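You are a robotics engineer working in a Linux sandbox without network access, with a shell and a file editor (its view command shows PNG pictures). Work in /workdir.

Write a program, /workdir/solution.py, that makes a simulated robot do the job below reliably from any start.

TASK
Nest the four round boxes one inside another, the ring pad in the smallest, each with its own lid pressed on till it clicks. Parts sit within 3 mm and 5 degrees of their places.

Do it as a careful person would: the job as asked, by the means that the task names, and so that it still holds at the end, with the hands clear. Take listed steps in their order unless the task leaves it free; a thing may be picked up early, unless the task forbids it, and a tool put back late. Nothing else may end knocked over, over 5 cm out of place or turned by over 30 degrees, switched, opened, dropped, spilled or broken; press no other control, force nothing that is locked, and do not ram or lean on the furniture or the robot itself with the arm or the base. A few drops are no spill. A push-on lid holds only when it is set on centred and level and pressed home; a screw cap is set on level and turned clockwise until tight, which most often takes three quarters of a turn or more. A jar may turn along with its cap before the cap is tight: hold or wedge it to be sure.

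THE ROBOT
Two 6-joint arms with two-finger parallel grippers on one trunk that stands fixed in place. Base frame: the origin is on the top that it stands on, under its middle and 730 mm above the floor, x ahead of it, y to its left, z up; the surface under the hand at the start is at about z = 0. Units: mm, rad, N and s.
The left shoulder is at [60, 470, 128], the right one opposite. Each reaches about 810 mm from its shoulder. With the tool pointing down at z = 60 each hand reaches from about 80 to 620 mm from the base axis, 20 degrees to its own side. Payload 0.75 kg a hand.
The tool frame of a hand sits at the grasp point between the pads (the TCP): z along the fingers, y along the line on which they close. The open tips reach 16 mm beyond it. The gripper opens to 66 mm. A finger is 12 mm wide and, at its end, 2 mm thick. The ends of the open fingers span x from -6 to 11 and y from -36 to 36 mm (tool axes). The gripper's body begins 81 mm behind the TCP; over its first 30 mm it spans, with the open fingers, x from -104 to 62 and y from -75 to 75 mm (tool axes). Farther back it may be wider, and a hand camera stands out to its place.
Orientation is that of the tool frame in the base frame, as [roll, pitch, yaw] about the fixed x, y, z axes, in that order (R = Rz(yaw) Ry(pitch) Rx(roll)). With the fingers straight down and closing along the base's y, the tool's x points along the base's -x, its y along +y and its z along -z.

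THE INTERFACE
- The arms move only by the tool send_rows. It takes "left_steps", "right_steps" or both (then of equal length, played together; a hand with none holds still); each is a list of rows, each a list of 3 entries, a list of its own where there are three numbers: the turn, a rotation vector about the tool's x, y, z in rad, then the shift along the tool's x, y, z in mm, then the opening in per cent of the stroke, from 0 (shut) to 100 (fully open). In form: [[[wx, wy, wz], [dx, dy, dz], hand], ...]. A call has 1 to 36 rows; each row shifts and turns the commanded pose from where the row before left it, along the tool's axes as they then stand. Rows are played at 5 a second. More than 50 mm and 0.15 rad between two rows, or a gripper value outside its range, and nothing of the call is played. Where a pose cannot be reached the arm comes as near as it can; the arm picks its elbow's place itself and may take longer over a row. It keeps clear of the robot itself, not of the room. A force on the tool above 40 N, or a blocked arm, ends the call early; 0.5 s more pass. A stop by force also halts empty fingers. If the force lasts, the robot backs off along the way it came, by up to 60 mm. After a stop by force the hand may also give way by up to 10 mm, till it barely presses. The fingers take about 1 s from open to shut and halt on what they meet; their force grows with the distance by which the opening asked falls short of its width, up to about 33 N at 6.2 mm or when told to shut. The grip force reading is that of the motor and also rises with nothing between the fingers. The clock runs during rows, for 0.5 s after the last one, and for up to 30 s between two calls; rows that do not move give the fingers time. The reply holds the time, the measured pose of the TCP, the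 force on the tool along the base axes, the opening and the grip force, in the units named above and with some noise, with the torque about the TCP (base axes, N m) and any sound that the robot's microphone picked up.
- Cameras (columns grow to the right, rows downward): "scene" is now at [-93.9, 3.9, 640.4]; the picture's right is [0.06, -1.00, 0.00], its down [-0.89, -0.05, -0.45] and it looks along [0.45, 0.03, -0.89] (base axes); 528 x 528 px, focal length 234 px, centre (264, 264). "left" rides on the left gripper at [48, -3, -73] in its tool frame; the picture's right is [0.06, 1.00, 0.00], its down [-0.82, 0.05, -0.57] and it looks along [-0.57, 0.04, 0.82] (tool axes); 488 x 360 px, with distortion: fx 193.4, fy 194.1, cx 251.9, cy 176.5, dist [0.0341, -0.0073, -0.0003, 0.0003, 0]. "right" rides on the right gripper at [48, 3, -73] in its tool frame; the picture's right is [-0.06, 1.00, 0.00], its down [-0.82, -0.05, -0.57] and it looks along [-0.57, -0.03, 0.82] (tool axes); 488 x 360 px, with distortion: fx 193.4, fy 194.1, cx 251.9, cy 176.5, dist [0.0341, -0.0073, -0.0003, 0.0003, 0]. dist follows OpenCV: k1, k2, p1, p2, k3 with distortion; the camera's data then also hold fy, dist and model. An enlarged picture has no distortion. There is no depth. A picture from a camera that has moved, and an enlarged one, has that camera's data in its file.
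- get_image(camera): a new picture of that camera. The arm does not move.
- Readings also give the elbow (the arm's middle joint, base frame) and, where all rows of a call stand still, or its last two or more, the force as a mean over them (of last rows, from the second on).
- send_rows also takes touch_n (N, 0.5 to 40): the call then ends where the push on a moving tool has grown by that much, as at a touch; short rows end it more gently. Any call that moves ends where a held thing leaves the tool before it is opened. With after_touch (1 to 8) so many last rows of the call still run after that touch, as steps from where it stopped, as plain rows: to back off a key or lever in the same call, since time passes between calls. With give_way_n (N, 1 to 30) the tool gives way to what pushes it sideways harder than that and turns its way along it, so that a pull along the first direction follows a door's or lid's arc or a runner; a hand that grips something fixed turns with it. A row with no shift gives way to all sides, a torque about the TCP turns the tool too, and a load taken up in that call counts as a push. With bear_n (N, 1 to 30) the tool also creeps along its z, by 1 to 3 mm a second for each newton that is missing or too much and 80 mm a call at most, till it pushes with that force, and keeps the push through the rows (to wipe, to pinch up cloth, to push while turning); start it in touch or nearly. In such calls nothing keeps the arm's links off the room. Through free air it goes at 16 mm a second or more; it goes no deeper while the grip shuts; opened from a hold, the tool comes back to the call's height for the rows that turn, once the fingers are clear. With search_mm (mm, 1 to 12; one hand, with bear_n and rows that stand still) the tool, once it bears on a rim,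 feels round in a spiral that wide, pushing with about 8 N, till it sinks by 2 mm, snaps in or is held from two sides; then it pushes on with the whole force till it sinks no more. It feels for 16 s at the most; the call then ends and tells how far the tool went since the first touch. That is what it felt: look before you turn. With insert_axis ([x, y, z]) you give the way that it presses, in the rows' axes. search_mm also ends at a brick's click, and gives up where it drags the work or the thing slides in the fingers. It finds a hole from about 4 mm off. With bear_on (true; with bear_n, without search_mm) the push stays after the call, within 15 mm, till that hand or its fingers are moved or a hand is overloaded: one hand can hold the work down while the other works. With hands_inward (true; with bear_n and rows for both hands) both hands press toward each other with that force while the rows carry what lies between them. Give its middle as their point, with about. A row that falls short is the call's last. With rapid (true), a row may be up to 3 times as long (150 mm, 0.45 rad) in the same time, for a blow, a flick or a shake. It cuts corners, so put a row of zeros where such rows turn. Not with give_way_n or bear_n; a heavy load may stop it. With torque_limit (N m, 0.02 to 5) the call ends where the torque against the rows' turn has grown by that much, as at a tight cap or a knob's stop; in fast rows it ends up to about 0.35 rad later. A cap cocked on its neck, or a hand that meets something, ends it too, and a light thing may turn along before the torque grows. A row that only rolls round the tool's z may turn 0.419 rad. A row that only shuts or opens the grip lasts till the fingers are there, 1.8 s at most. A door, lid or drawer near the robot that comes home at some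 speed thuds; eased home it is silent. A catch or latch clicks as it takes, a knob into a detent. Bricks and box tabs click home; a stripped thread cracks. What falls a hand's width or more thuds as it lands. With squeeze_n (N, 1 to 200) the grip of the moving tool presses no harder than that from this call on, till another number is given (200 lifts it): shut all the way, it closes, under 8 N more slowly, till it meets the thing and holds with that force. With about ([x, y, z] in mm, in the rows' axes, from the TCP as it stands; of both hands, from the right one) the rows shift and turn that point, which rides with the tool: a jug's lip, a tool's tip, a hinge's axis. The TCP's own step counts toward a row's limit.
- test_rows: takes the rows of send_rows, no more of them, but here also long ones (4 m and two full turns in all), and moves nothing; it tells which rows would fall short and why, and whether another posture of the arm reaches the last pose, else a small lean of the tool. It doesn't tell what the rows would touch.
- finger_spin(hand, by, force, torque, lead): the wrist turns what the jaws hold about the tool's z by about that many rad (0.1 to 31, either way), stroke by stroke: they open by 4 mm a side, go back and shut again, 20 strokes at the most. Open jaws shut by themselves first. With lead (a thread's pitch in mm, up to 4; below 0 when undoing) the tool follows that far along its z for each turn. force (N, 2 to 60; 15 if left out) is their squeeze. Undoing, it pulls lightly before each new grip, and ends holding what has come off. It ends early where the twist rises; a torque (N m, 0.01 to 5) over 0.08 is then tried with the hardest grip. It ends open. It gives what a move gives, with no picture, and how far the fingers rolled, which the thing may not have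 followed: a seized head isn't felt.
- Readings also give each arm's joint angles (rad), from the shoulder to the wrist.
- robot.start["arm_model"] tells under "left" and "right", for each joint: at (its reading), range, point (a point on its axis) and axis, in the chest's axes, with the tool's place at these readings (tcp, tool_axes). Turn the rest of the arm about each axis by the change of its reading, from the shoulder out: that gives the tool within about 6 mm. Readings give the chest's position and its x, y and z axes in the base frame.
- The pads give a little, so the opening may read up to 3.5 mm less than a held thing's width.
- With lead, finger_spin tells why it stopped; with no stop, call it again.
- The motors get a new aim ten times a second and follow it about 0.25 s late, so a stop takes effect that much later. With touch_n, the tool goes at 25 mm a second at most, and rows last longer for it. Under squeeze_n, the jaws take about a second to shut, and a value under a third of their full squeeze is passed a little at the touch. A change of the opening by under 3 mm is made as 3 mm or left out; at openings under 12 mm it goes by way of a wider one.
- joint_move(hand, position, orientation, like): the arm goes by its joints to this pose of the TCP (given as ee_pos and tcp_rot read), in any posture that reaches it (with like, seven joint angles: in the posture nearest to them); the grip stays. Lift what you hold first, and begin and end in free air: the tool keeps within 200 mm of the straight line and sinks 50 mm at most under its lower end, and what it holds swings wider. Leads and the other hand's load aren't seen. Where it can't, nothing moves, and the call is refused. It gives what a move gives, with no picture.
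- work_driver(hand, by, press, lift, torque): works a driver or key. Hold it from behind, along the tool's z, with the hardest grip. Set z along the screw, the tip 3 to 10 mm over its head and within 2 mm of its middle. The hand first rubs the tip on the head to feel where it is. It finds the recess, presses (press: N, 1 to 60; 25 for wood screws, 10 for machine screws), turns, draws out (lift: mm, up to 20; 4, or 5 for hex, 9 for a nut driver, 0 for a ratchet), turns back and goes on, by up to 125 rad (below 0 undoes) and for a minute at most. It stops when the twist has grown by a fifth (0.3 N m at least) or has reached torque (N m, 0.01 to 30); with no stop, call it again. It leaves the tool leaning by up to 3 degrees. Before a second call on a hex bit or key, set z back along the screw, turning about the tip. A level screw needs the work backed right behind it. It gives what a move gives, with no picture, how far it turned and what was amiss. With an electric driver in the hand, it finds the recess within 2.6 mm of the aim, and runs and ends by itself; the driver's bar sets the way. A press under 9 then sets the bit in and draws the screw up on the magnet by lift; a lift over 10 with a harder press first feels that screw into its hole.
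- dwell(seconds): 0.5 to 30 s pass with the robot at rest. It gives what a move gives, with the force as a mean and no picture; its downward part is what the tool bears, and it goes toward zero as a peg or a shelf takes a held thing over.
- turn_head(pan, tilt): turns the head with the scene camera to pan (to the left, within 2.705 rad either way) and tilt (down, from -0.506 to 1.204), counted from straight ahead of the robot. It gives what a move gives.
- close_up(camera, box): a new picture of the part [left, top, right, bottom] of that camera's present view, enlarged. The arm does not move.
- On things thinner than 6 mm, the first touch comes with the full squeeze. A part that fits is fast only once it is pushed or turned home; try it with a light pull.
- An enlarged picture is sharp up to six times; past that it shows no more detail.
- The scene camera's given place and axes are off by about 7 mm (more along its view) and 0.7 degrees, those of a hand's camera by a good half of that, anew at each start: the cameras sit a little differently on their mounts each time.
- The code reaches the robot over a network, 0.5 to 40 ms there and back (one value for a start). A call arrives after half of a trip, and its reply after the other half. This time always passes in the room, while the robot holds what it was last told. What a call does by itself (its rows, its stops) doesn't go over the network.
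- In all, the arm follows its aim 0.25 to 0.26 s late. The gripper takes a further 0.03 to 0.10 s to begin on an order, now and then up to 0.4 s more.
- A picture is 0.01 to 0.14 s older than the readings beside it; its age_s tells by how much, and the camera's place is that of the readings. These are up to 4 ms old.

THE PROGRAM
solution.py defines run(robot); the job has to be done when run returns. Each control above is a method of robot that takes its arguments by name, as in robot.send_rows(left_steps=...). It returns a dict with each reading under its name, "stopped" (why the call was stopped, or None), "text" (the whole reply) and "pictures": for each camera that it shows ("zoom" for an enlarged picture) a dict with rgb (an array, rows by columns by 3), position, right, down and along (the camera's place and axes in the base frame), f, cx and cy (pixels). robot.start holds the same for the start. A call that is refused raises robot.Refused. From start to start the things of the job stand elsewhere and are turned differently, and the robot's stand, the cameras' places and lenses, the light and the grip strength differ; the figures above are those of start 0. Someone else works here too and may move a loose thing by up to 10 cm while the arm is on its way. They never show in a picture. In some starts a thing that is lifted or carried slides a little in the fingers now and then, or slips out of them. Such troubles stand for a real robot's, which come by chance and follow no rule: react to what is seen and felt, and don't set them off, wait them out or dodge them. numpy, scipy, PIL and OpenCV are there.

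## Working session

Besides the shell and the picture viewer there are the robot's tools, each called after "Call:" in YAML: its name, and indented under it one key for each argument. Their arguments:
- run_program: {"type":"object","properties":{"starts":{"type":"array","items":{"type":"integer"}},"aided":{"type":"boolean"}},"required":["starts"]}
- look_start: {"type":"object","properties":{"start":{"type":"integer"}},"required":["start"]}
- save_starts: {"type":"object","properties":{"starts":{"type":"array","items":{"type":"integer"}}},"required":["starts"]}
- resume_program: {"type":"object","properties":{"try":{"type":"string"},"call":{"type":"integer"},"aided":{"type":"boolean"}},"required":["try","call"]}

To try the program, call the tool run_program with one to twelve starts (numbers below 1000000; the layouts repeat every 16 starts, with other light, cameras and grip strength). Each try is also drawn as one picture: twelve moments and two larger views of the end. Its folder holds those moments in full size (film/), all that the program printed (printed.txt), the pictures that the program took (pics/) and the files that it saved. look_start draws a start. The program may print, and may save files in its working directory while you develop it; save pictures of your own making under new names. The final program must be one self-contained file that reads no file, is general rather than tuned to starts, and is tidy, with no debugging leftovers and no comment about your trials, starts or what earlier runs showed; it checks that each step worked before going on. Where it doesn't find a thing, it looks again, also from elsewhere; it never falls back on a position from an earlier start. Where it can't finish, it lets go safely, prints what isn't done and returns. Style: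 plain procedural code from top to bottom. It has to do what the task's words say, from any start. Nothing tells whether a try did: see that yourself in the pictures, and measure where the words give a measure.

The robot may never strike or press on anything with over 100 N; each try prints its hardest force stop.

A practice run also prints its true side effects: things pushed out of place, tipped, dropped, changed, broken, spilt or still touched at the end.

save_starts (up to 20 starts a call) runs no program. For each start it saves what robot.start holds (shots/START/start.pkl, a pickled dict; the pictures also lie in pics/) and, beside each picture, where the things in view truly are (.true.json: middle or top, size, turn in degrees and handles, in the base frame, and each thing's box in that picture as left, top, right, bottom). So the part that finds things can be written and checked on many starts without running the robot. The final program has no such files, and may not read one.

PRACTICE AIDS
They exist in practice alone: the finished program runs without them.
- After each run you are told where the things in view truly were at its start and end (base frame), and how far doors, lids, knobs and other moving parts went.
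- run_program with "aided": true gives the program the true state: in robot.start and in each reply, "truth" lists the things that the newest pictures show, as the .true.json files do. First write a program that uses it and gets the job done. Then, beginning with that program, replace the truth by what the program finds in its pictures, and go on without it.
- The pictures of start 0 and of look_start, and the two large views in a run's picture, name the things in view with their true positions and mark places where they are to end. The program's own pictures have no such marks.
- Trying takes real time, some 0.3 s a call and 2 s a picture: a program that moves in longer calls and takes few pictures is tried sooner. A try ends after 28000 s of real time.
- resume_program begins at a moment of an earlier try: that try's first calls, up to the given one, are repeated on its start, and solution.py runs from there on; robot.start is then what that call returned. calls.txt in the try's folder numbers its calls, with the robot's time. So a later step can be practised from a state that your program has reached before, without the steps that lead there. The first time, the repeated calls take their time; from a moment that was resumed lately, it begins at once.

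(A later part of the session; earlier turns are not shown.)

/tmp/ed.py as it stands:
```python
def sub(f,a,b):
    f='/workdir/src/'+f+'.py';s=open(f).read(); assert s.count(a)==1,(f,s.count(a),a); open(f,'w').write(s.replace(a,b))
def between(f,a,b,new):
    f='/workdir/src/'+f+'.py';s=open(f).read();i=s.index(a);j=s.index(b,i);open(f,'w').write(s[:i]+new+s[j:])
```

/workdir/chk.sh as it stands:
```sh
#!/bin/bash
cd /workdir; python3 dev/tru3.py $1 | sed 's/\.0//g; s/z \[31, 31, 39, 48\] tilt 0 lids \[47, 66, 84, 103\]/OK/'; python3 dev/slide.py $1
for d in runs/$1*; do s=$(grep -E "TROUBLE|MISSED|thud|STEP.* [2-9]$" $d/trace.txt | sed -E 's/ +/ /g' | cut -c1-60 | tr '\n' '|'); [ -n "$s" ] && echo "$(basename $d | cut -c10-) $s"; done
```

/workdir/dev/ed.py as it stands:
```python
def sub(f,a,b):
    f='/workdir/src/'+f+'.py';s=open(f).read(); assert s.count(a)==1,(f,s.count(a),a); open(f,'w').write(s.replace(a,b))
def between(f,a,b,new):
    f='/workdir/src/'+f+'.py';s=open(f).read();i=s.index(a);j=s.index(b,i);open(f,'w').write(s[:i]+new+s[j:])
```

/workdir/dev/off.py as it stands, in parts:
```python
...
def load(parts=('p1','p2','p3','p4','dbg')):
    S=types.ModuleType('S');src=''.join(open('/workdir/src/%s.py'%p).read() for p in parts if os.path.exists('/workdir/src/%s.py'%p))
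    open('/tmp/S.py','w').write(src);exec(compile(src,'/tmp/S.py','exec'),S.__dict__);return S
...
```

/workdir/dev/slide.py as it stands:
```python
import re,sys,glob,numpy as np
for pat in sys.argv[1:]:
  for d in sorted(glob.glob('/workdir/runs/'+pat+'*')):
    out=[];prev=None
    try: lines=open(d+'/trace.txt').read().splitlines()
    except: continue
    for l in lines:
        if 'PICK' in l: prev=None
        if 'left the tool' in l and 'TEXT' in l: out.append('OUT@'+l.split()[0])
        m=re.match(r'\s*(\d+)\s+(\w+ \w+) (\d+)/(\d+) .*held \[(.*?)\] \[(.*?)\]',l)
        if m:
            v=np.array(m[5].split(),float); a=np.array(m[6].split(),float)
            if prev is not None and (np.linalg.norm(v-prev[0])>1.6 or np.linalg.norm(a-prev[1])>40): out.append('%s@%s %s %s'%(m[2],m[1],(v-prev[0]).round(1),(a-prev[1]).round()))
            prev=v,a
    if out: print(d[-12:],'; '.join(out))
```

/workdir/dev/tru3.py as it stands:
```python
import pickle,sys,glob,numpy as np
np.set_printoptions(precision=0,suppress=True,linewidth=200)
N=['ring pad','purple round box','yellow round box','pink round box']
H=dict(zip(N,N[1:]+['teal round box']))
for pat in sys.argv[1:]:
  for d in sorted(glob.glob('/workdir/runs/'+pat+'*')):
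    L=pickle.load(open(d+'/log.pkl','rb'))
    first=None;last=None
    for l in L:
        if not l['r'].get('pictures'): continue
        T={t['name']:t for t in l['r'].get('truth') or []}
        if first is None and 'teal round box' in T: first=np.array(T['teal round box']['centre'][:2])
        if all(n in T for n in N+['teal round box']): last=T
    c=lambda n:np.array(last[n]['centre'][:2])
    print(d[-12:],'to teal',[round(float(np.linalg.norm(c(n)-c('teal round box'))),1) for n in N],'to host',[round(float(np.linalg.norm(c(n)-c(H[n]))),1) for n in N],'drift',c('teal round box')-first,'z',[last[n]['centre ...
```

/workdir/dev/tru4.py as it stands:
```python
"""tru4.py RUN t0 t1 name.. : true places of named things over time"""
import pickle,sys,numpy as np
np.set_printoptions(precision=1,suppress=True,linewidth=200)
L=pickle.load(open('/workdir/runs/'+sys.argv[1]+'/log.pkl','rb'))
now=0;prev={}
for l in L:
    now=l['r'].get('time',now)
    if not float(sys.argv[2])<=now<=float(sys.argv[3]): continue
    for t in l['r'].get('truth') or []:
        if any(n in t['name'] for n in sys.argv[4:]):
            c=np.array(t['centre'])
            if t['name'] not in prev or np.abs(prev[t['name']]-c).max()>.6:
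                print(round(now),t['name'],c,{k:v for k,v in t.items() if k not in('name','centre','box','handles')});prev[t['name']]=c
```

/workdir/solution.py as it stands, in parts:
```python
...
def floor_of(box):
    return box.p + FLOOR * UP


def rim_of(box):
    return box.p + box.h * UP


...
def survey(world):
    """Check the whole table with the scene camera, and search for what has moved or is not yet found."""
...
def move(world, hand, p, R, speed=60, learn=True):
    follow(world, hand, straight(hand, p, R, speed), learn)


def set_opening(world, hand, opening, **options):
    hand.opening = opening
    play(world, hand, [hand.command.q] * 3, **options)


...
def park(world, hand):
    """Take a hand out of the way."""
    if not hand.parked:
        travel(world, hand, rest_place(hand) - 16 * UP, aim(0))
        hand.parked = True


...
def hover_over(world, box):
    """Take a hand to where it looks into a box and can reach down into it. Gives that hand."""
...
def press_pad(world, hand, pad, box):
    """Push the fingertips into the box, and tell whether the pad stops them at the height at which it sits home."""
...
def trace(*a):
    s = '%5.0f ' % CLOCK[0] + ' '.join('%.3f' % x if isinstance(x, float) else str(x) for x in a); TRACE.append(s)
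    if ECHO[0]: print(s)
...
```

```bash
cd /workdir && for r in runs/027*; do grep -B8 "RESULT pad felt" $r/trace.txt | grep "move" | tail -2 | head -1 | cut -c1-170; done; python3 - <<'E'
import pickle,numpy as np
L=pickle.load(open('runs/027_start131/log.pkl','rb'))
now=0
for i in range(105,128):
    r=L[i]['r']; now=r.get('time',now)
    for t in r.get('truth') or []:
        if 'purple' in t['name'] or 'pad' in t['name']: print(i,now,{k:v for k,v in t.items() if k not in ('box','handles')})
print(np.round(np.cumsum([s[1][2] for s in L[117]['kw']['right_steps']]),1))
E
```

```text
  245    move r [ 160.9 -117.5   31.3] short [-0.9 -1.  -9.6] [  2.1  21.7   6.6  -0.4 -16.3  -0.2] F [-0.2 -3.7 20.9] st 387
  241    move r [220.5 -99.1  31.7] short [ -0.8  -1.1 -10. ] [ -0.1  18.8   8.9   2.  -17.8  -1.5] F [-1.3 -1.5 15.1] st 421
  253    move r [219.  -97.4  32.5] short [  0.1  -2.  -10.7] [-0.8 23.5  4.3 -2.6 -9.6 -0.8] F [-1.5 -3.  13. ] st 423
  218    move r [ 161.6 -119.6   33.5] short [ -0.5  -3.4 -11.8] [ -1.   23.6  11.3  -0.8 -14.4  -1.7] F [-1.3  1.1 17. ] st 419
  227    move r [ 199.8 -178.8   30.5] short [-0.2 -1.3 -8.7] [ -1.8  22.6   5.8   1.4 -14.9  -4.6] F [-3.1 -2.  23.2] st 344
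  241    move r [119.7 -99.6  33.4] short [  0.   -3.2 -11.6] [  1.   24.8   8.9  -4.  -11.8   5.4] F [ 1.7  8.5 19.2] st 437
  253    move r [159.3 -58.7  32.6] short [ -0.6  -3.6 -10.9] [-0.8 20.   9.3  0.6 -7.   0.7] F [-0.1 -0.9 10.3] st 470
  227    move r [ 221.3 -139.8   32.6] short [ -0.5   0.9 -10.9] [  1.1  28.    1.6   2.1 -18.4  -1.8] F [ -4.5 -10.4  19.2] st 386
  262    move r [ 192.7 -151.9   32.1] short [  0.3  -0.6 -10.4] [ -0.2  26.7   5.   -2.9 -19.3   4.1] F [-3.8 -6.1 23.9] st 361
  232    move r [179.4 -79.5  32.7] short [  0.1  -0.6 -10.9] [  0.6  24.1   3.6  -2.9 -14.8   3. ] F [-1.7 -6.5 15.4] st 426
  236    move r [ 180.5 -121.1   31.8] short [ -0.4  -0.2 -10.1] [  0.9  23.7   5.2   0.3 -18.9  -2. ] F [-1.7 -2.6 23.2] st 387
  227    move r [ 181.1 -139.4   32.4] short [ -0.7  -2.3 -10.7] [ -0.2  22.9   9.8   0.5 -16.8   0.6] F [-0.2 -3.9 18.6] st 395
105 0 {'name': 'purple round box', 'centre': [156.0, -178.0, 22.0], 'size': [44.0, 43.0, 26.0], 'yaw': -113.0, 'tilt': 0, 'foot_top_z': [9.0, 35.0]}
105 0 {'name': 'ring pad', 'centre': [156.0, -179.0, 61.0], 'size': [35.0, 35.0, 21.0], 'yaw': 129.0, 'tilt': 1, 'foot_top_z': [50.0, 72.0]}
105 0 {'name': 'purple round lid', 'centre': [464.0, 3.0, 21.0], 'size': [51.0, 49.0, 28.0], 'yaw': 46.0, 'tilt': 18, 'foot_top_z': [-3.0, 45.0]}
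106 0 {'name': 'purple round box', 'centre': [156.0, -178.0, 22.0], 'size': [44.0, 43.0, 26.0], 'yaw': -113.0, 'tilt': 0, 'foot_top_z': [9.0, 35.0]}
106 0 {'name': 'ring pad', 'centre': [156.0, -179.0, 61.0], 'size': [35.0, 35.0, 21.0], 'yaw': 129.0, 'tilt': 1, 'foot_top_z': [50.0, 72.0]}
106 0 {'name': 'purple round lid', 'centre': [464.0, 3.0, 21.0], 'size': [51.0, 49.0, 28.0], 'yaw': 46.0, 'tilt': 18, 'foot_top_z': [-3.0, 45.0]}
107 211.7 {'name': 'purple round box', 'centre': [156.0, -178.0, 22.0], 'size': [44.0, 43.0, 26.0], 'yaw': -113.0, 'tilt': 0, 'foot_top_z': [9.0, 35.0]}
107 211.7 {'name': 'ring pad', 'centre': [157.0, -178.0, 51.0], 'size': [35.0, 35.0, 21.0], 'yaw': 129.0, 'tilt': 1, 'foot_top_z': [40.0, 62.0]}
107 211.7 {'name': 'purple round lid', 'centre': [464.0, 3.0, 21.0], 'size': [51.0, 49.0, 28.0], 'yaw': 46.0, 'tilt': 18, 'foot_top_z': [-3.0, 45.0]}
108 211.7 {'name': 'purple round box', 'centre': [156.0, -178.0, 22.0], 'size': [44.0, 43.0, 26.0], 'yaw': -113.0, 'tilt': 0, 'foot_top_z': [9.0, 35.0]}
108 211.7 {'name': 'ring pad', 'centre': [157.0, -178.0, 51.0], 'size': [35.0, 35.0, 21.0], 'yaw': 129.0, 'tilt': 1, 'foot_top_z': [40.0, 62.0]}
108 211.7 {'name': 'purple round lid', 'centre': [464.0, 3.0, 21.0], 'size': [51.0, 49.0, 28.0], 'yaw': 46.0, 'tilt': 18, 'foot_top_z': [-3.0, 45.0]}
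109 211.7 {'name': 'purple round box', 'centre': [156.0, -178.0, 22.0], 'size': [44.0, 43.0, 26.0], 'yaw': -113.0, 'tilt': 0, 'foot_top_z': [9.0, 35.0]}
109 211.7 {'name': 'ring pad', 'centre': [157.0, -178.0, 51.0], 'size': [35.0, 35.0, 21.0], 'yaw': 129.0, 'tilt': 1, 'foot_top_z': [40.0, 62.0]}
109 211.7 {'name': 'purple round lid', 'centre': [464.0, 3.0, 21.0], 'size': [51.0, 49.0, 28.0], 'yaw': 46.0, 'tilt': 18, 'foot_top_z': [-3.0, 45.0]}
110 214.9 {'name': 'purple round box', 'centre': [156.0, -178.0, 22.0], 'size': [44.0, 43.0, 26.0], 'yaw': -113.0, 'tilt': 0, 'foot_top_z': [9.0, 35.0]}
110 214.9 {'name': 'ring pad', 'centre': [156.0, -178.0, 38.0], 'size': [35.0, 35.0, 21.0], 'yaw': 129.0, 'tilt': 1, 'foot_top_z': [27.0, 48.0]}
110 214.9 {'name': 'purple round lid', 'centre': [464.0, 3.0, 21.0], 'size': [51.0, 49.0, 28.0], 'yaw': 46.0, 'tilt': 18, 'foot_top_z': [-3.0, 45.0]}
111 216.3 {'name': 'purple round box', 'centre': [156.0, -178.0, 22.0], 'size': [44.0, 43.0, 26.0], 'yaw': -113.0, 'tilt': 0, 'foot_top_z': [9.0, 35.0]}
111 216.3 {'name': 'ring pad', 'centre': [156.0, -179.0, 23.0], 'size': [35.0, 35.0, 21.0], 'yaw': 131.0, 'tilt': 0, 'foot_top_z': [12.0, 33.0]}
111 216.3 {'name': 'purple round lid', 'centre': [464.0, 3.0, 21.0], 'size': [51.0, 49.0, 28.0], 'yaw': 46.0, 'tilt': 18, 'foot_top_z': [-3.0, 45.0]}
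112 219.0 {'name': 'purple round box', 'centre': [156.0, -178.0, 22.0], 'size': [44.0, 43.0, 26.0], 'yaw': -113.0, 'tilt': 0, 'foot_top_z': [9.0, 35.0]}
112 219.0 {'name': 'ring pad', 'centre': [156.0, -179.0, 23.0], 'size': [35.0, 35.0, 21.0], 'yaw': 131.0, 'tilt': 0, 'foot_top_z': [12.0, 33.0]}
112 219.0 {'name': 'purple round lid', 'centre': [464.0, 3.0, 21.0], 'size': [51.0, 49.0, 28.0], 'yaw': 46.0, 'tilt': 18, 'foot_top_z': [-3.0, 45.0]}
113 219.0 {'name': 'purple round box', 'centre': [156.0, -178.0, 22.0], 'size': [44.0, 43.0, 26.0], 'yaw': -113.0, 'tilt': 0, 'foot_top_z': [9.0, 35.0]}
113 219.0 {'name': 'ring pad', 'centre': [156.0, -179.0, 23.0], 'size': [35.0, 35.0, 21.0], 'yaw': 131.0, 'tilt': 0, 'foot_top_z': [12.0, 33.0]}
113 219.0 {'name': 'purple round lid', 'centre': [464.0, 3.0, 21.0], 'size': [51.0, 49.0, 28.0], 'yaw': 46.0, 'tilt': 18, 'foot_top_z': [-3.0, 45.0]}
114 219.0 {'name': 'purple round box', 'centre': [156.0, -178.0, 22.0], 'size': [44.0, 43.0, 26.0], 'yaw': -113.0, 'tilt': 0, 'foot_top_z': [9.0, 35.0]}
114 219.0 {'name': 'ring pad', 'centre': [156.0, -179.0, 23.0], 'size': [35.0, 35.0, 21.0], 'yaw': 131.0, 'tilt': 0, 'foot_top_z': [12.0, 33.0]}
114 219.0 {'name': 'purple round lid', 'centre': [464.0, 3.0, 21.0], 'size': [51.0, 49.0, 28.0], 'yaw': 46.0, 'tilt': 18, 'foot_top_z': [-3.0, 45.0]}
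115 222.9 {'name': 'purple round box', 'centre': [156.0, -178.0, 22.0], 'size': [44.0, 43.0, 26.0], 'yaw': -113.0, 'tilt': 0, 'foot_top_z': [9.0, 35.0]}
115 222.9 {'name': 'ring pad', 'centre': [156.0, -179.0, 23.0], 'size': [35.0, 35.0, 21.0], 'yaw': 131.0, 'tilt': 0, 'foot_top_z': [12.0, 33.0]}
115 222.9 {'name': 'purple round lid', 'centre': [464.0, 3.0, 21.0], 'size': [51.0, 49.0, 28.0], 'yaw': 46.0, 'tilt': 18, 'foot_top_z': [-3.0, 45.0]}
116 226.1 {'name': 'purple round box', 'centre': [156.0, -178.0, 22.0], 'size': [44.0, 43.0, 26.0], 'yaw': -113.0, 'tilt': 0, 'foot_top_z': [9.0, 35.0]}
116 226.1 {'name': 'ring pad', 'centre': [156.0, -179.0, 23.0], 'size': [35.0, 35.0, 21.0], 'yaw': 131.0, 'tilt': 0, 'foot_top_z': [12.0, 33.0]}
116 226.1 {'name': 'purple round lid', 'centre': [464.0, 3.0, 21.0], 'size': [51.0, 49.0, 28.0], 'yaw': 46.0, 'tilt': 18, 'foot_top_z': [-3.0, 45.0]}
117 229.2 {'name': 'purple round box', 'centre': [156.0, -178.0, 22.0], 'size': [44.0, 43.0, 26.0], 'yaw': -113.0, 'tilt': 0, 'foot_top_z': [9.0, 35.0]}
117 229.2 {'name': 'ring pad', 'centre': [155.0, -178.0, 22.0], 'size': [35.0, 35.0, 21.0], 'yaw': 131.0, 'tilt': 0, 'foot_top_z': [12.0, 33.0]}
117 229.2 {'name': 'purple round lid', 'centre': [464.0, 3.0, 21.0], 'size': [51.0, 49.0, 28.0], 'yaw': 46.0, 'tilt': 18, 'foot_top_z': [-3.0, 45.0]}
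118 230.0 {'name': 'purple round box', 'centre': [156.0, -178.0, 22.0], 'size': [44.0, 43.0, 26.0], 'yaw': -113.0, 'tilt': 0, 'foot_top_z': [9.0, 35.0]}
118 230.0 {'name': 'ring pad', 'centre': [155.0, -178.0, 22.0], 'size': [35.0, 35.0, 21.0], 'yaw': 131.0, 'tilt': 0, 'foot_top_z': [12.0, 33.0]}
118 230.0 {'name': 'purple round lid', 'centre': [464.0, 3.0, 21.0], 'size': [51.0, 49.0, 28.0], 'yaw': 46.0, 'tilt': 18, 'foot_top_z': [-3.0, 45.0]}
119 236.0 {'name': 'purple round box', 'centre': [157.0, -177.0, 23.0], 'size': [44.0, 43.0, 26.0], 'yaw': -114.0, 'tilt': 2, 'foot_top_z': [9.0, 37.0]}
119 236.0 {'name': 'ring pad', 'centre': [156.0, -178.0, 23.0], 'size': [35.0, 35.0, 21.0], 'yaw': 130.0, 'tilt': 2, 'foot_top_z': [12.0, 34.0]}
119 236.0 {'name': 'purple round lid', 'centre': [464.0, 3.0, 21.0], 'size': [51.0, 49.0, 28.0], 'yaw': 46.0, 'tilt': 18, 'foot_top_z': [-3.0, 45.0]}
120 242.5 {'name': 'purple round box', 'centre': [189.0, -150.0, 22.0], 'size': [44.0, 43.0, 26.0], 'yaw': -44.0, 'tilt': 0, 'foot_top_z': [9.0, 35.0]}
120 242.5 {'name': 'ring pad', 'centre': [190.0, -151.0, 23.0], 'size': [35.0, 35.0, 21.0], 'yaw': -155.0, 'tilt': 0, 'foot_top_z': [12.0, 33.0]}
120 242.5 {'name': 'purple round lid', 'centre': [464.0, 3.0, 21.0], 'size': [51.0, 49.0, 28.0], 'yaw': 46.0, 'tilt': 18, 'foot_top_z': [-3.0, 45.0]}
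121 243.3 {'name': 'purple round box', 'centre': [189.0, -150.0, 22.0], 'size': [44.0, 43.0, 26.0], 'yaw': -44.0, 'tilt': 0, 'foot_top_z': [9.0, 35.0]}
121 243.3 {'name': 'ring pad', 'centre': [190.0, -151.0, 23.0], 'size': [35.0, 35.0, 21.0], 'yaw': -155.0, 'tilt': 0, 'foot_top_z': [12.0, 33.0]}
121 243.3 {'name': 'purple round lid', 'centre': [464.0, 3.0, 21.0], 'size': [51.0, 49.0, 28.0], 'yaw': 46.0, 'tilt': 18, 'foot_top_z': [-3.0, 45.0]}
122 243.3 {'name': 'purple round box', 'centre': [189.0, -150.0, 22.0], 'size': [44.0, 43.0, 26.0], 'yaw': -44.0, 'tilt': 0, 'foot_top_z': [9.0, 35.0]}
122 243.3 {'name': 'ring pad', 'centre': [190.0, -151.0, 23.0], 'size': [35.0, 35.0, 21.0], 'yaw': -155.0, 'tilt': 0, 'foot_top_z': [12.0, 33.0]}
122 243.3 {'name': 'purple round lid', 'centre': [464.0, 3.0, 21.0], 'size': [51.0, 49.0, 28.0], 'yaw': 46.0, 'tilt': 18, 'foot_top_z': [-3.0, 45.0]}
123 243.3 {'name': 'purple round box', 'centre': [189.0, -150.0, 22.0], 'size': [44.0, 43.0, 26.0], 'yaw': -44.0, 'tilt': 0, 'foot_top_z': [9.0, 35.0]}
123 243.3 {'name': 'ring pad', 'centre': [190.0, -151.0, 23.0], 'size': [35.0, 35.0, 21.0], 'yaw': -155.0, 'tilt': 0, 'foot_top_z': [12.0, 33.0]}
123 243.3 {'name': 'purple round lid', 'centre': [464.0, 3.0, 21.0], 'size': [51.0, 49.0, 28.0], 'yaw': 46.0, 'tilt': 18, 'foot_top_z': [-3.0, 45.0]}
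124 251.9 {'name': 'purple round box', 'centre': [189.0, -150.0, 22.0], 'size': [44.0, 43.0, 26.0], 'yaw': -44.0, 'tilt': 0, 'foot_top_z': [9.0, 35.0]}
124 251.9 {'name': 'ring pad', 'centre': [190.0, -151.0, 23.0], 'size': [35.0, 35.0, 21.0], 'yaw': -155.0, 'tilt': 0, 'foot_top_z': [12.0, 33.0]}
124 251.9 {'name': 'purple round lid', 'centre': [464.0, 3.0, 21.0], 'size': [51.0, 49.0, 28.0], 'yaw': 46.0, 'tilt': 18, 'foot_top_z': [-3.0, 45.0]}
125 251.9 {'name': 'purple round box', 'centre': [189.0, -150.0, 22.0], 'size': [44.0, 43.0, 26.0], 'yaw': -44.0, 'tilt': 0, 'foot_top_z': [9.0, 35.0]}
125 251.9 {'name': 'ring pad', 'centre': [190.0, -151.0, 23.0], 'size': [35.0, 35.0, 21.0], 'yaw': -155.0, 'tilt': 0, 'foot_top_z': [12.0, 33.0]}
125 251.9 {'name': 'purple round lid', 'centre': [464.0, 3.0, 21.0], 'size': [51.0, 49.0, 28.0], 'yaw': 46.0, 'tilt': 18, 'foot_top_z': [-3.0, 45.0]}
126 251.9 {'name': 'purple round box', 'centre': [189.0, -150.0, 22.0], 'size': [44.0, 43.0, 26.0], 'yaw': -44.0, 'tilt': 0, 'foot_top_z': [9.0, 35.0]}
126 251.9 {'name': 'ring pad', 'centre': [190.0, -151.0, 23.0], 'size': [35.0, 35.0, 21.0], 'yaw': -155.0, 'tilt': 0, 'foot_top_z': [12.0, 33.0]}
126 251.9 {'name': 'purple round lid', 'centre': [464.0, 3.0, 21.0], 'size': [51.0, 49.0, 28.0], 'yaw': 46.0, 'tilt': 18, 'foot_top_z': [-3.0, 45.0]}
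127 255.8 {'name': 'purple round box', 'centre': [189.0, -150.0, 22.0], 'size': [44.0, 43.0, 26.0], 'yaw': -44.0, 'tilt': 0, 'foot_top_z': [9.0, 35.0]}
127 255.8 {'name': 'ring pad', 'centre': [190.0, -151.0, 23.0], 'size': [35.0, 35.0, 21.0], 'yaw': -155.0, 'tilt': 0, 'foot_top_z': [12.0, 33.0]}
127 255.8 {'name': 'purple round lid', 'centre': [464.0, 3.0, 21.0], 'size': [51.0, 49.0, 28.0], 'yaw': 46.0, 'tilt': 18, 'foot_top_z': [-3.0, 45.0]}
[ 2.6  6.   8.1 10.5 13.3 16.5 20.  24.6 28.7 31.9 34.  35.2 35.8 35.8
 35.8 31.6]
```

```bash
cd /workdir && cp -r src src_027 && python3 - <<'E'
import sys; sys.path.insert(0,'dev')
from ed import sub, between
sub('p4','''    """Lead the shut fingertips through these points, and take them up again. Gives the place that they got to."""
    R = hand.R
    set_opening(world, hand, 0)
    for p in points:
        move(world, hand, p, R, 20, learn=False)
''','''    """Lead the shut fingertips through these points till they are held up, and lift them. Gives how far they got."""
    R = hand.R
    set_opening(world, hand, 0)
    for p in points:
        move(world, hand, p, R, 20, learn=False)
        if hand.p[2] > p[2] + 4.5:
            break
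''')
sub('p4','''    """Push the fingertips into the box, and tell whether the pad stops them at the height at which it sits home."""''',
'''    """Push the fingertips into the box, and tell whether the pad stops them just under the rim, as it does when home."""''')
sub('p4','''for depth in (-18, 13)])''','''for depth in (-18, 8, 11, 14)])''')
sub('p4','''    return abs(reached[2] - floor_of(box)[2] - pad.h) < 4.5''','''    return -1.5 < (rim_of(box) - reached)[2] < 6.5''')
sub('p4','''        if hand.load is None and hand.opening == 0:''','''        if hand.load is None and hand.opening == 0 and hand.gap > 1:''')
E
cat > src/x7.py <<'E'


_get_ready = get_ready
def get_ready(world):
    _get_ready(world)
    survey(world)
    pad, box = world.parts['grey pad'], world.parts['purple box']
    if box.known:
        trace('TROUBLE-INJECT empty test', press_pad(world, hover_over(world, box), pad, box))
        for hand in world.hands: park(world, hand)
E
cat src/x4.py; ./mk.sh src/x7.py 2>&1 || true; cat mk.sh; tail -12 solution.py
```

```text
_check_load = check_load; _N = [0]; _RNG = [None]
def check_load(world, hand, others=(), reach=4):
    if _RNG[0] is None:
        _RNG[0] = np.random.default_rng(int(abs(world.robot.start['pictures']['scene']['position'][0]) * 1000) + int(world.robot.start['pictures']['scene']['rgb'].sum()) % 1000)
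    _check_load(world, hand, others, reach)
    if _N[0] < 5 and world.repeats < 2 and _RNG[0].random() < 0.11:
        _N[0] += 1
        if not others:
            trace('TROUBLE-INJECT drop', hand.load.name, hand.load.p)
            set_opening(world, hand, hand.grasp.release); lose_load(world, hand)
            raise RuntimeError('injected drop')
        trace('TROUBLE-INJECT error', hand.load.name, hand.load.p)
        raise RuntimeError('injected error')
cat: src/x7.py: No such file or directory
#!/bin/bash
cd /workdir/src; cat p1.py p2.py p3.py p4.py dbg.py "$@" > ../solution.py; python3 -m py_compile ../solution.py && (python3 -m pyflakes ../solution.py 2>/dev/null | head)
    add('start', {}, robot.start)
    out = Record(start=robot.start, Refused=robot.Refused, log=log)
    for name in ('send_rows', 'test_rows', 'get_image', 'close_up', 'joint_move', 'dwell', 'turn_head'): setattr(out, name, wrap(name))
    return out
def checkpoint(world, name):
    robot = world.robot; world.robot = None; views = world.views; world.views = None
    start = {k: v for k, v in robot.start.items() if k != 'pictures'}
    start['pictures'] = {c: dict(p, rgb=p['rgb'].shape) for c, p in robot.start['pictures'].items()}
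    pickle.dump((world, start), open('cp_%s.pkl' % name, 'wb')); world.robot = robot; world.views = views
    trace('CHECKPOINT', name, 'call', len(robot.log) - 1)
def save_logs(robot):
    pickle.dump(robot.log, open('log.pkl', 'wb')); pickle.dump(MOVES, open('moves.pkl', 'wb')); open('trace.txt', 'w').write('\n'.join(TRACE) + '\n')
```

```bash
cd /workdir && ./mk.sh x7.py && tail -11 solution.py && awk 'length>120' src/p*.py | grep -v trace
```

```text
    pickle.dump(robot.log, open('log.pkl', 'wb')); pickle.dump(MOVES, open('moves.pkl', 'wb')); open('trace.txt', 'w').write('\n'.join(TRACE) + '\n')


_get_ready = get_ready
def get_ready(world):
    _get_ready(world)
    survey(world)
    pad, box = world.parts['grey pad'], world.parts['purple box']
    if box.known:
        trace('TROUBLE-INJECT empty test', press_pad(world, hover_over(world, box), pad, box))
        for hand in world.hands: park(world, hand)
    """Push the fingertips into the box, and tell whether the pad stops them just under the rim, as it does when home."""
```

Call:
run_program:
  starts: [135,136,137,138,139,140,141,142,143,144,145,146]
  aided: true

```text
start 135: the program ran to its end; ended at 588 s after 368 calls; force stops 0; side effects: none; picture: runs/028_start135/film.png
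truly, at the start (base frame, mm): pink round box middle [246.0, -269.0, 45.0], turned -157.0 degrees; yellow round box middle [479.0, 212.0, 34.0], turned -131.0 degrees; purple round box middle [206.0, 89.0, 22.0], turned 124.0 degrees; ring pad middle [230.0, -9.0, 20.0], turned 103.0 degrees; teal round lid middle [280.0, 344.0, 28.0], turned -42.0 degrees; pink round lid middle [432.0, -281.0, 25.0], turned 139.0 degrees; yellow round lid middle [486.0, 356.0, 23.0], turned -148.0 degrees; purple round lid middle [480.0, 79.0, 23.0], turned 104.0 degrees; teal round box middle [345.0, 55.0, 57.0], turned -90.0 degrees; round box board middle [345.0, 55.0, 5.0], turned 90.0 degrees
truly, at the end (base frame, mm): teal round lid middle [345.0, 55.0, 103.0], turned -67.0 degrees; teal round box middle [345.0, 55.0, 57.0], turned -90.0 degrees; round box board middle [345.0, 55.0, 5.0], turned 90.0 degrees

start 136: the program ran to its end; ended at 605 s after 386 calls; force stops 0; side effects: none; picture: runs/028_start136/film.png
truly, at the start (base frame, mm): pink round box middle [172.0, -287.0, 44.0], turned 177.0 degrees; yellow round box middle [460.0, 138.0, 34.0], turned -161.0 degrees; purple round box middle [219.0, -97.0, 22.0], turned -28.0 degrees; ring pad middle [230.0, -13.0, 20.0], turned -103.0 degrees; teal round lid middle [278.0, 210.0, 28.0], turned 81.0 degrees; pink round lid middle [334.0, -379.0, 26.0], turned -13.0 degrees; yellow round lid middle [467.0, 262.0, 25.0], turned -69.0 degrees; purple round lid middle [503.0, -159.0, 23.0], turned 27.0 degrees; teal round box middle [345.0, -45.0, 57.0], turned -90.0 degrees; round box board middle [345.0, -45.0, 5.0], turned 90.0 degrees
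truly, at the end (base frame, mm): teal round lid middle [345.0, -42.0, 103.0], turned 70.0 degrees; teal round box middle [345.0, -42.0, 57.0], turned -90.0 degrees; round box board middle [345.0, -45.0, 5.0], turned 90.0 degrees

start 137: the program ran to its end; ended at 543 s after 362 calls; force stops 0; side effects: none; picture: runs/028_start137/film.png
truly, at the start (base frame, mm): pink round box middle [204.0, -212.0, 45.0], turned 162.0 degrees; yellow round box middle [486.0, 155.0, 34.0], turned -7.0 degrees; purple round box middle [201.0, -93.0, 22.0], turned -114.0 degrees; ring pad middle [212.0, 9.0, 20.0], turned 126.0 degrees; teal round lid middle [270.0, 321.0, 28.0], turned -61.0 degrees; pink round lid middle [448.0, -273.0, 26.0], turned -54.0 degrees; yellow round lid middle [493.0, 330.0, 21.0], turned -35.0 degrees; purple round lid middle [495.0, -4.0, 23.0], turned -151.0 degrees; teal round box middle [345.0, 5.0, 57.0], turned -90.0 degrees; round box board middle [345.0, 5.0, 5.0], turned 90.0 degrees
truly, at the end (base frame, mm): teal round lid middle [345.0, 6.0, 103.0], turned -85.0 degrees
Trying again: the left arm was stopped: stopped in row 20 (left hand): the held thing left the tool; the commanded pose is now the measured one

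start 138: the program ran to its end; ended at 541 s after 359 calls; force stops 0; side effects: none; picture: runs/028_start138/film.png
truly, at the start (base frame, mm): pink round box middle [202.0, -271.0, 45.0], turned -104.0 degrees; yellow round box middle [420.0, 203.0, 34.0], turned 169.0 degrees; purple round box middle [160.0, 37.0, 22.0], turned -93.0 degrees; ring pad middle [170.0, 110.0, 20.0], turned -90.0 degrees; teal round lid middle [233.0, 240.0, 28.0], turned -90.0 degrees; pink round lid middle [373.0, -277.0, 26.0], turned -74.0 degrees; yellow round lid middle [403.0, 331.0, 25.0], turned -128.0 degrees; purple round lid middle [413.0, -57.0, 23.0], turned 2.0 degrees; teal round box middle [295.0, 5.0, 57.0], turned -90.0 degrees; round box board middle [295.0, 5.0, 5.0], turned 90.0 degrees
truly, at the end (base frame, mm): teal round lid middle [295.0, 6.0, 103.0], turned -100.0 degrees
Trying again: the purple box is not where it should be

start 139: the program ran to its end; ended at 598 s after 380 calls; force stops 0; side effects: none; picture: runs/028_start139/film.png
truly, at the start (base frame, mm): pink round box middle [213.0, -243.0, 45.0], turned -172.0 degrees; yellow round box middle [471.0, 153.0, 34.0], turned -4.0 degrees; purple round box middle [201.0, -62.0, 22.0], turned -113.0 degrees; ring pad middle [205.0, 10.0, 20.0], turned 138.0 degrees; teal round lid middle [268.0, 142.0, 28.0], turned -173.0 degrees; pink round lid middle [415.0, -232.0, 26.0], turned 21.0 degrees; yellow round lid middle [432.0, 289.0, 24.0], turned 4.0 degrees; purple round lid middle [497.0, -91.0, 23.0], turned 58.0 degrees; teal round box middle [345.0, -45.0, 57.0], turned -90.0 degrees; round box board middle [345.0, -45.0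, 5.0], turned 90.0 degrees
truly, at the end (base frame, mm): teal round lid middle [345.0, -44.0, 103.0], turned -176.0 degrees; teal round box middle [345.0, -44.0, 57.0], turned -90.0 degrees; round box board middle [345.0, -45.0, 5.0], turned 90.0 degrees

start 140: the program ran to its end; ended at 545 s after 349 calls; force stops 0; side effects: none; picture: runs/028_start140/film.png
truly, at the start (base frame, mm): pink round box middle [171.0, -289.0, 45.0], turned -91.0 degrees; yellow round box middle [438.0, 137.0, 34.0], turned -176.0 degrees; purple round box middle [155.0, -62.0, 22.0], turned -47.0 degrees; ring pad middle [170.0, 110.0, 20.0], turned -90.0 degrees; teal round lid middle [220.0, 304.0, 28.0], turned 39.0 degrees; pink round lid middle [430.0, -297.0, 24.0], turned 83.0 degrees; yellow round lid middle [450.0, 303.0, 23.0], turned 23.0 degrees; purple round lid middle [460.0, 38.0, 22.0], turned -144.0 degrees; teal round box middle [295.0, 5.0, 57.0], turned -90.0 degrees; round box board middle [295.0, 5.0, 5.0], turned 90.0 degrees
truly, at the end (base frame, mm): teal round lid middle [294.0, 6.0, 103.0], turned 20.0 degrees

start 141: the program ran to its end; ended at 575 s after 357 calls; force stops 0; side effects: none; picture: runs/028_start141/film.png
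truly, at the start (base frame, mm): pink round box middle [248.0, -228.0, 45.0], turned -13.0 degrees; yellow round box middle [384.0, 109.0, 34.0], turned -10.0 degrees; purple round box middle [214.0, -15.0, 22.0], turned 147.0 degrees; ring pad middle [220.0, 60.0, 20.0], turned -90.0 degrees; teal round lid middle [268.0, 269.0, 28.0], turned 11.0 degrees; pink round lid middle [453.0, -368.0, 25.0], turned 51.0 degrees; yellow round lid middle [471.0, 248.0, 25.0], turned -64.0 degrees; purple round lid middle [478.0, -80.0, 23.0], turned 81.0 degrees; teal round box middle [345.0, -45.0, 57.0], turned -90.0 degrees; round box board middle [345.0, -45.0, 5.0], turned 90.0 degrees
truly, at the end (base frame, mm): teal round lid middle [345.0, -43.0, 103.0], turned -6.0 degrees; teal round box middle [345.0, -43.0, 57.0], turned -89.0 degrees

start 142: the program ran to its end; ended at 579 s after 379 calls; force stops 0; side effects: none; picture: runs/028_start142/film.png
truly, at the start (base frame, mm): pink round box middle [127.0, -276.0, 44.0], turned 149.0 degrees; yellow round box middle [439.0, 66.0, 34.0], turned -23.0 degrees; purple round box middle [183.0, -140.0, 22.0], turned -117.0 degrees; ring pad middle [145.0, -15.0, 20.0], turned -153.0 degrees; teal round lid middle [217.0, 234.0, 28.0], turned -78.0 degrees; pink round lid middle [378.0, -177.0, 26.0], turned 97.0 degrees; yellow round lid middle [435.0, 235.0, 25.0], turned 123.0 degrees; purple round lid middle [260.0, -201.0, 23.0], turned 98.0 degrees; teal round box middle [295.0, 5.0, 57.0], turned -90.0 degrees; round box board middle [295.0, 5.0, 5.0], turned 90.0 degrees
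truly, at the end (base frame, mm): teal round lid middle [295.0, 6.0, 103.0], turned -85.0 degrees
Trying again: the purple box is not where it should be

start 143: the program ran to its end; ended at 609 s after 385 calls; force stops 0; side effects: none; picture: runs/028_start143/film.png
truly, at the start (base frame, mm): pink round box middle [182.0, -294.0, 45.0], turned -43.0 degrees; yellow round box middle [510.0, 117.0, 33.0], turned 24.0 degrees; purple round box middle [216.0, -152.0, 22.0], turned 16.0 degrees; ring pad middle [249.0, 67.0, 20.0], turned 167.0 degrees; teal round lid middle [283.0, 190.0, 28.0], turned -90.0 degrees; pink round lid middle [400.0, -295.0, 26.0], turned -5.0 degrees; yellow round lid middle [445.0, 230.0, 25.0], turned -90.0 degrees; purple round lid middle [480.0, -127.0, 23.0], turned -44.0 degrees; teal round box middle [345.0, -45.0, 57.0], turned -90.0 degrees; round box board middle [345.0, -45.0, 5.0], turned 90.0 degrees
truly, at the end (base frame, mm): teal round lid middle [343.0, -42.0, 103.0], turned -100.0 degrees; teal round box middle [343.0, -42.0, 57.0], turned -90.0 degrees; round box board middle [345.0, -45.0, 5.0], turned 90.0 degrees
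Trying again: the pink lid is not where it should be

start 144: the program ran to its end; ended at 518 s after 338 calls; force stops 0; side effects: none; picture: runs/028_start144/film.png
truly, at the start (base frame, mm): pink round box middle [151.0, -274.0, 45.0], turned 16.0 degrees; yellow round box middle [401.0, 136.0, 34.0], turned -106.0 degrees; purple round box middle [118.0, -97.0, 22.0], turned 144.0 degrees; ring pad middle [100.0, -25.0, 20.0], turned -48.0 degrees; teal round lid middle [177.0, 292.0, 28.0], turned -169.0 degrees; pink round lid middle [354.0, -170.0, 26.0], turned 98.0 degrees; yellow round lid middle [348.0, 330.0, 25.0], turned 98.0 degrees; purple round lid middle [402.0, 10.0, 23.0], turned -98.0 degrees; teal round box middle [245.0, 5.0, 57.0], turned -90.0 degrees; round box board middle [245.0, 5.0, 5.0], turned 90.0 degrees
truly, at the end (base frame, mm): teal round lid middle [244.0, 8.0, 103.0], turned 180.0 degrees
Trying again: the pink box is not where it should be

start 145: the program ran to its end; ended at 505 s after 338 calls; force stops 0; side effects: none; picture: runs/028_start145/film.png
truly, at the start (base frame, mm): pink round box middle [147.0, -266.0, 45.0], turned -121.0 degrees; yellow round box middle [440.0, 147.0, 34.0], turned 15.0 degrees; purple round box middle [143.0, -8.0, 22.0], turned -97.0 degrees; ring pad middle [169.0, 77.0, 20.0], turned 113.0 degrees; teal round lid middle [223.0, 299.0, 28.0], turned 69.0 degrees; pink round lid middle [393.0, -229.0, 26.0], turned 81.0 degrees; yellow round lid middle [412.0, 284.0, 25.0], turned 29.0 degrees; purple round lid middle [446.0, -8.0, 23.0], turned 94.0 degrees; teal round box middle [295.0, 5.0, 57.0], turned -90.0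 degrees; round box board middle [295.0, 5.0, 5.0], turned 90.0 degrees
truly, at the end (base frame, mm): teal round lid middle [294.0, 5.0, 103.0], turned 52.0 degrees

start 146: the program ran to its end; ended at 589 s after 366 calls; force stops 0; side effects: none; picture: runs/028_start146/film.png
truly, at the start (base frame, mm): pink round box middle [249.0, -391.0, 43.0], turned 157.0 degrees; yellow round box middle [486.0, 102.0, 34.0], turned 10.0 degrees; purple round box middle [204.0, -128.0, 22.0], turned 159.0 degrees; ring pad middle [237.0, 45.0, 20.0], turned 89.0 degrees; teal round lid middle [289.0, 256.0, 28.0], turned -72.0 degrees; pink round lid middle [484.0, -298.0, 26.0], turned -35.0 degrees; yellow round lid middle [480.0, 264.0, 23.0], turned -47.0 degrees; purple round lid middle [306.0, -182.0, 23.0], turned -19.0 degrees; teal round box middle [345.0, -45.0, 57.0], turned -90.0 degrees; round box board middle [345.0, -45.0, 5.0], turned 90.0 degrees
truly, at the end (base frame, mm): teal round lid middle [345.0, -43.0, 103.0], turned -90.0 degrees; teal round box middle [345.0, -43.0, 57.0], turned -90.0 degrees; round box board middle [345.0, -45.0, 5.0], turned 90.0 degrees
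```

```bash
cd /workdir; ./chk.sh 028 | cut -c1-330; for r in runs/028*; do echo $r $(grep "RESULT pad felt" $r/trace.txt | cut -c26-) ; grep -B12 "RESULT pad felt" $r/trace.txt | grep "move" | tail -2 | head -1 | cut -c1-170; done
```

```text
028_start135 to teal [1, 1.4, 1, 0] to host [1, 1, 1, 0] drift [0. 0.] z [31, 31, 39, 48] tilt 0 lids [0, 66, 84, 103]
028_start136 to teal [2, 1, 0, 0] to host [1, 1, 0, 0] drift [0. 3.] OK
028_start137 to teal [1, 1, 1, 0] to host [1.4, 0, 1, 0] drift [0. 1.] OK
028_start138 to teal [1, 1, 0, 1] to host [0, 1, 1, 1] drift [0. 1.] OK
028_start139 to teal [1.4, 0, 1, 0] to host [1.4, 1, 1, 0] drift [0. 1.] OK
028_start140 to teal [1, 1, 1, 1] to host [0, 0, 1.4, 1] drift [-1.  1.] OK
028_start141 to teal [1, 0, 0, 0] to host [1, 0, 0, 0] drift [0. 2.] z [31, 31, 39, 48] tilt 0 lids [0, 66, 84, 103]
028_start142 to teal [0, 1, 0, 0] to host [1, 1, 0, 0] drift [0. 1.] OK
028_start143 to teal [0, 0, 1, 1] to host [0, 1, 0, 1] drift [-2.  3.] OK
028_start144 to teal [1, 1, 1, 1] to host [1.4, 0, 0, 1] drift [-1.  3.] OK
028_start145 to teal [1.4, 1, 0, 1] to host [2.2, 1, 1, 1] drift [-1.  0.] OK
028_start146 to teal [1, 0, 0, 0] to host [1, 0, 0, 0] drift [0. 2.] OK
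028_start135 yellow box@295 [-1.1 -0.5  1.9] [13.  4.]; pink lid@449 [1.7 0.2 3.4] [2. 0.]
028_start136 purple lid@134 [-0.8  0.  -0.8] [43.  0.]
028_start137 pink box@182 [1.9 1.6 2.2] [19. 11.]; pink box@185 [-0.2 -0.2  1.7] [-11.  -5.]; OUT@486
028_start140 yellow lid@352 [ 0.2 -0.1  2.6] [11. -5.]; teal lid@518 [ 0.4 -0.   5.1] [-5. -3.]
028_start141 purple lid@155 [ 1.7 -0.   0.6] [22.  0.]; purple lid@155 [-0.8  0.1  4.2] [-4.  0.]; pink box@203 [0.4 0.1 4.1] [3. 4.]; yellow box@297 [-2.3 -0.2  0.3] [56.  8.]
028_start142 pink box@164 [ 2.3 -0.5  3.5] [-56.   2.]; yellow lid@343 [ 0.6 -0.2  5.2] [ 2. -7.]
028_start143 pink lid@490 [1.1 0.1 5.9] [-6.  2.]
028_start146 grey pad@91 [-0.   0.   2.1] [9. 0.]
135  66 TROUBLE-INJECT empty test False|
136  53 TROUBLE-INJECT empty test False|
137  53 TROUBLE-INJECT empty test False| 486 TEXT 320 stopped in row 20 (left hand): the held thing | 486 TROUBLE the left arm was stopped: stopped in row 20 (le|
138  39 TROUBLE the purple box is not where it should be|
139  54 TROUBLE-INJECT empty test False|
140  55 TROUBLE-INJECT empty test False|
141  67 TROUBLE-INJECT empty test False|
142  38 TROUBLE the purple box is not where it should be|
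143  62 TROUBLE-INJECT empty test False| 460 TROUBLE the pink lid is not where it should be|
144  57 TROUBLE-INJECT empty test False| 168 TROUBLE the pink box is not where it should be|
145  55 TROUBLE-INJECT empty test False|
146  60 TROUBLE-INJECT empty test False|
runs/028_start135 [0.53 0.33 9.34] [ 0.82 2.65 22.26]
  119    move r [207.7  91.9  34.3] short [-0.4 -1.3 -7.5] [ 0.4 10.6  4.4 -1.  -4.2 -0.1] F [-0.9 -1.5  3.2] st 553
runs/028_start136 [1.27 0.66 8.17] [ 0.28 -0.31 20.47]
  106    move r [218.7 -99.6  32.5] short [ 0.   0.9 -5.7] [  0.9  13.5   1.6  -0.5 -12.7  -0.2] F [-2.9 -4.2 10.4] st 403
runs/028_start137 [0.24 0.2 8.99] [-0.35 1.05 21.43]
  106    move r [199.2 -95.4  33.4] short [ 0.6 -0.4 -6.7] [-0.9 16.   1.3 -2.5 -8.8 -1.9] F [-2.  -2.5 11.4] st 397
runs/028_start138 [ 1.76 -1.18 20.73]
   95    move l [191.6  27.8  32.7] short [-1.2  0.9 -6. ] [  1.7   8.7   7.4   0.4 -10.3   3.9] F [  3.3 -10.7  10.4] st 462
runs/028_start139 [0.97 0.72 9.83] [ 0.78 -1.79 21.17]
  113    move l [200.8 -65.7  33.2] short [-0.6  1.1 -6.4] [ 0.3  7.4  8.1  0.5 -8.6  3.9] F [ 0.5 -1.4  5.5] st 545
runs/028_start140 [-0.15 -0.28 8.4 ] [ 0.1 -1.44 20.53]
  110    move l [162.3 -60.4  32.5] short [ 0.   0.8 -5.8] [ -0.    5.5   9.9  -0.9 -12.3   2.4] F [  2.9 -11.7   8.6] st 534
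runs/028_start141 [ 1.04 -0.8 9.94] [ 0.05 -1.06 20.91]
  119    move l [217.2 -21.9  32.9] short [ 0.2  0.4 -6.2] [-1.4 11.1  1.9  2.4 -6.3 -4. ] F [0.2 0.  7. ] st 509
runs/028_start142 [ 0.45 0.42 20.82]
   97    move r [ 265.1 -116.1   32.8] short [-0.1  0.2 -6.1] [  1.2  12.6   3.9  -2.  -12.9   3. ] F [ 1.3  1.7 10.7] st 408
runs/028_start143 [-0.73 0.42 8.5 ] [ 0.65 1.75 22.18]
  116    move r [ 209.9 -152.7   34.2] short [-0.1 -0.6 -7.4] [  0.5  20.1   2.4  -2.1 -10.7   1.2] F [-4.1 -6.3 17.7] st 336
runs/028_start144 [ 0.33 -0.67 8.7 ] [ 0.12 0.59 20.74]
  112    move r [ 117.1 -100.1   32.7] short [-0.1 -0.6 -6. ] [  0.9  12.9   4.5  -1.7 -10.8   3.3] F [-0.3 -1.9 11.4] st 391
runs/028_start145 [0.22 0.28 6.78] [-0.06 -1.8 20.58]
  112    move l [145.1 -13.3  32.6] short [ 0.2  1.2 -5.8] [-1.2  8.9  5.4  1.4 -7.2 -0. ] F [ 0.4 -3.8  6. ] st 486
runs/028_start146 [0.23 0.5 8.63] [ 0.92 0.36 20.63]
  118    move r [ 204.9 -129.3   32.6] short [-1.2 -1.1 -5.9] [  2.3   8.1  10.6  -1.3 -14.8   4.9] F [ 2.3  7.5 13. ] st 406
```

```bash
cd /workdir && cat chk.sh; python3 dev/tru4.py 028_start135 100 900 'purple round lid' | cut -c1-150 | tail -22; python3 dev/tru4.py 028_start141 100 900 'purple round lid' | cut -c1-150 | tail -8
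```

```text
#!/bin/bash
cd /workdir; python3 dev/tru3.py $1 | sed 's/\.0//g; s/z \[31, 31, 39, 48\] tilt 0 lids \[47, 66, 84, 103\]/OK/'; python3 dev/slide.py $1
for d in runs/$1*; do s=$(grep -E "TROUBLE|MISSED|thud|STEP.* [2-9]$" $d/trace.txt | sed -E 's/ +/ /g' | cut -c1-60 | tr '\n' '|'); [ -n "$s" ] && echo "$(basename $d | cut -c10-) $s"; done
174 purple round lid [206.  93.  38.] {'size': [51.0, 49.0, 28.0], 'yaw': 138.0, 'tilt': 1, 'foot_top_z': [23.0, 52.0]}
176 purple round lid [206.  93.  39.] {'size': [51.0, 49.0, 28.0], 'yaw': 138.0, 'tilt': 1, 'foot_top_z': [24.0, 53.0]}
178 purple round lid [206.  93.  38.] {'size': [51.0, 49.0, 28.0], 'yaw': 138.0, 'tilt': 0, 'foot_top_z': [24.0, 52.0]}
322 purple round lid [207.  93.  38.] {'size': [51.0, 49.0, 28.0], 'yaw': 138.0, 'tilt': 0, 'foot_top_z': [24.0, 52.0]}
326 purple round lid [206.  93.  67.] {'size': [51.0, 49.0, 28.0], 'yaw': 138.0, 'tilt': 0, 'foot_top_z': [53.0, 81.0]}
332 purple round lid [362.  64. 155.] {'size': [51.0, 49.0, 28.0], 'yaw': 154.0, 'tilt': 0, 'foot_top_z': [141.0, 169.0]}
336 purple round lid [361.  64. 104.] {'size': [51.0, 49.0, 28.0], 'yaw': 154.0, 'tilt': 0, 'foot_top_z': [90.0, 118.0]}
339 purple round lid [361.  61.  66.] {'size': [51.0, 49.0, 28.0], 'yaw': 154.0, 'tilt': 0, 'foot_top_z': [52.0, 80.0]}
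341 purple round lid [362.  62.  53.] {'size': [51.0, 49.0, 28.0], 'yaw': 153.0, 'tilt': 2, 'foot_top_z': [37.0, 68.0]}
344 purple round lid [362.  62.  48.] {'size': [51.0, 49.0, 28.0], 'yaw': 154.0, 'tilt': 2, 'foot_top_z': [32.0, 63.0]}
346 purple round lid [363.  62.  51.] {'size': [51.0, 49.0, 28.0], 'yaw': 154.0, 'tilt': 2, 'foot_top_z': [36.0, 66.0]}
348 purple round lid [363.  62.  48.] {'size': [51.0, 49.0, 28.0], 'yaw': 154.0, 'tilt': 2, 'foot_top_z': [32.0, 63.0]}
349 purple round lid [362.  63.  47.] {'size': [51.0, 49.0, 28.0], 'yaw': 154.0, 'tilt': 0, 'foot_top_z': [33.0, 61.0]}
390 purple round lid [363.  63.  47.] {'size': [51.0, 49.0, 28.0], 'yaw': 154.0, 'tilt': 0, 'foot_top_z': [33.0, 61.0]}
392 purple round lid [363.  62.  47.] {'size': [51.0, 49.0, 28.0], 'yaw': 154.0, 'tilt': 0, 'foot_top_z': [33.0, 61.0]}
398 purple round lid [362.  63.  47.] {'size': [51.0, 49.0, 28.0], 'yaw': 154.0, 'tilt': 0, 'foot_top_z': [33.0, 61.0]}
411 purple round lid [363.  62.  47.] {'size': [51.0, 49.0, 28.0], 'yaw': 154.0, 'tilt': 0, 'foot_top_z': [33.0, 61.0]}
413 purple round lid [364.  63.  47.] {'size': [51.0, 49.0, 28.0], 'yaw': 154.0, 'tilt': 0, 'foot_top_z': [33.0, 61.0]}
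415 purple round lid [364.  62.  52.] {'size': [51.0, 49.0, 28.0], 'yaw': 154.0, 'tilt': 0, 'foot_top_z': [37.0, 66.0]}
418 purple round lid [353.  58.  50.] {'size': [51.0, 49.0, 28.0], 'yaw': 153.0, 'tilt': 0, 'foot_top_z': [36.0, 64.0]}
419 purple round lid [354.  57.  47.] {'size': [51.0, 49.0, 28.0], 'yaw': 153.0, 'tilt': 0, 'foot_top_z': [33.0, 61.0]}
421 purple round lid [354.  58.  47.] {'size': [51.0, 49.0, 28.0], 'yaw': 153.0, 'tilt': 0, 'foot_top_z': [33.0, 61.0]}
351 purple round lid [348. -39.  50.] {'size': [51.0, 49.0, 28.0], 'yaw': 32.0, 'tilt': 0, 'foot_top_z': [36.0, 64.0]}
353 purple round lid [348. -38.  47.] {'size': [51.0, 49.0, 28.0], 'yaw': 32.0, 'tilt': 1, 'foot_top_z': [33.0, 61.0]}
355 purple round lid [347. -39.  51.] {'size': [51.0, 49.0, 28.0], 'yaw': 32.0, 'tilt': 0, 'foot_top_z': [37.0, 65.0]}
358 purple round lid [348. -38.  47.] {'size': [51.0, 49.0, 28.0], 'yaw': 32.0, 'tilt': 1, 'foot_top_z': [33.0, 61.0]}
359 purple round lid [348. -38.  51.] {'size': [51.0, 49.0, 28.0], 'yaw': 32.0, 'tilt': 0, 'foot_top_z': [37.0, 65.0]}
362 purple round lid [348. -38.  47.] {'size': [51.0, 49.0, 28.0], 'yaw': 32.0, 'tilt': 1, 'foot_top_z': [32.0, 61.0]}
404 purple round lid [349. -38.  47.] {'size': [51.0, 49.0, 28.0], 'yaw': 32.0, 'tilt': 0, 'foot_top_z': [33.0, 61.0]}
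436 purple round lid [348. -39.  51.] {'size': [51.0, 49.0, 28.0], 'yaw': 32.0, 'tilt': 0, 'foot_top_z': [37.0, 65.0]}
```

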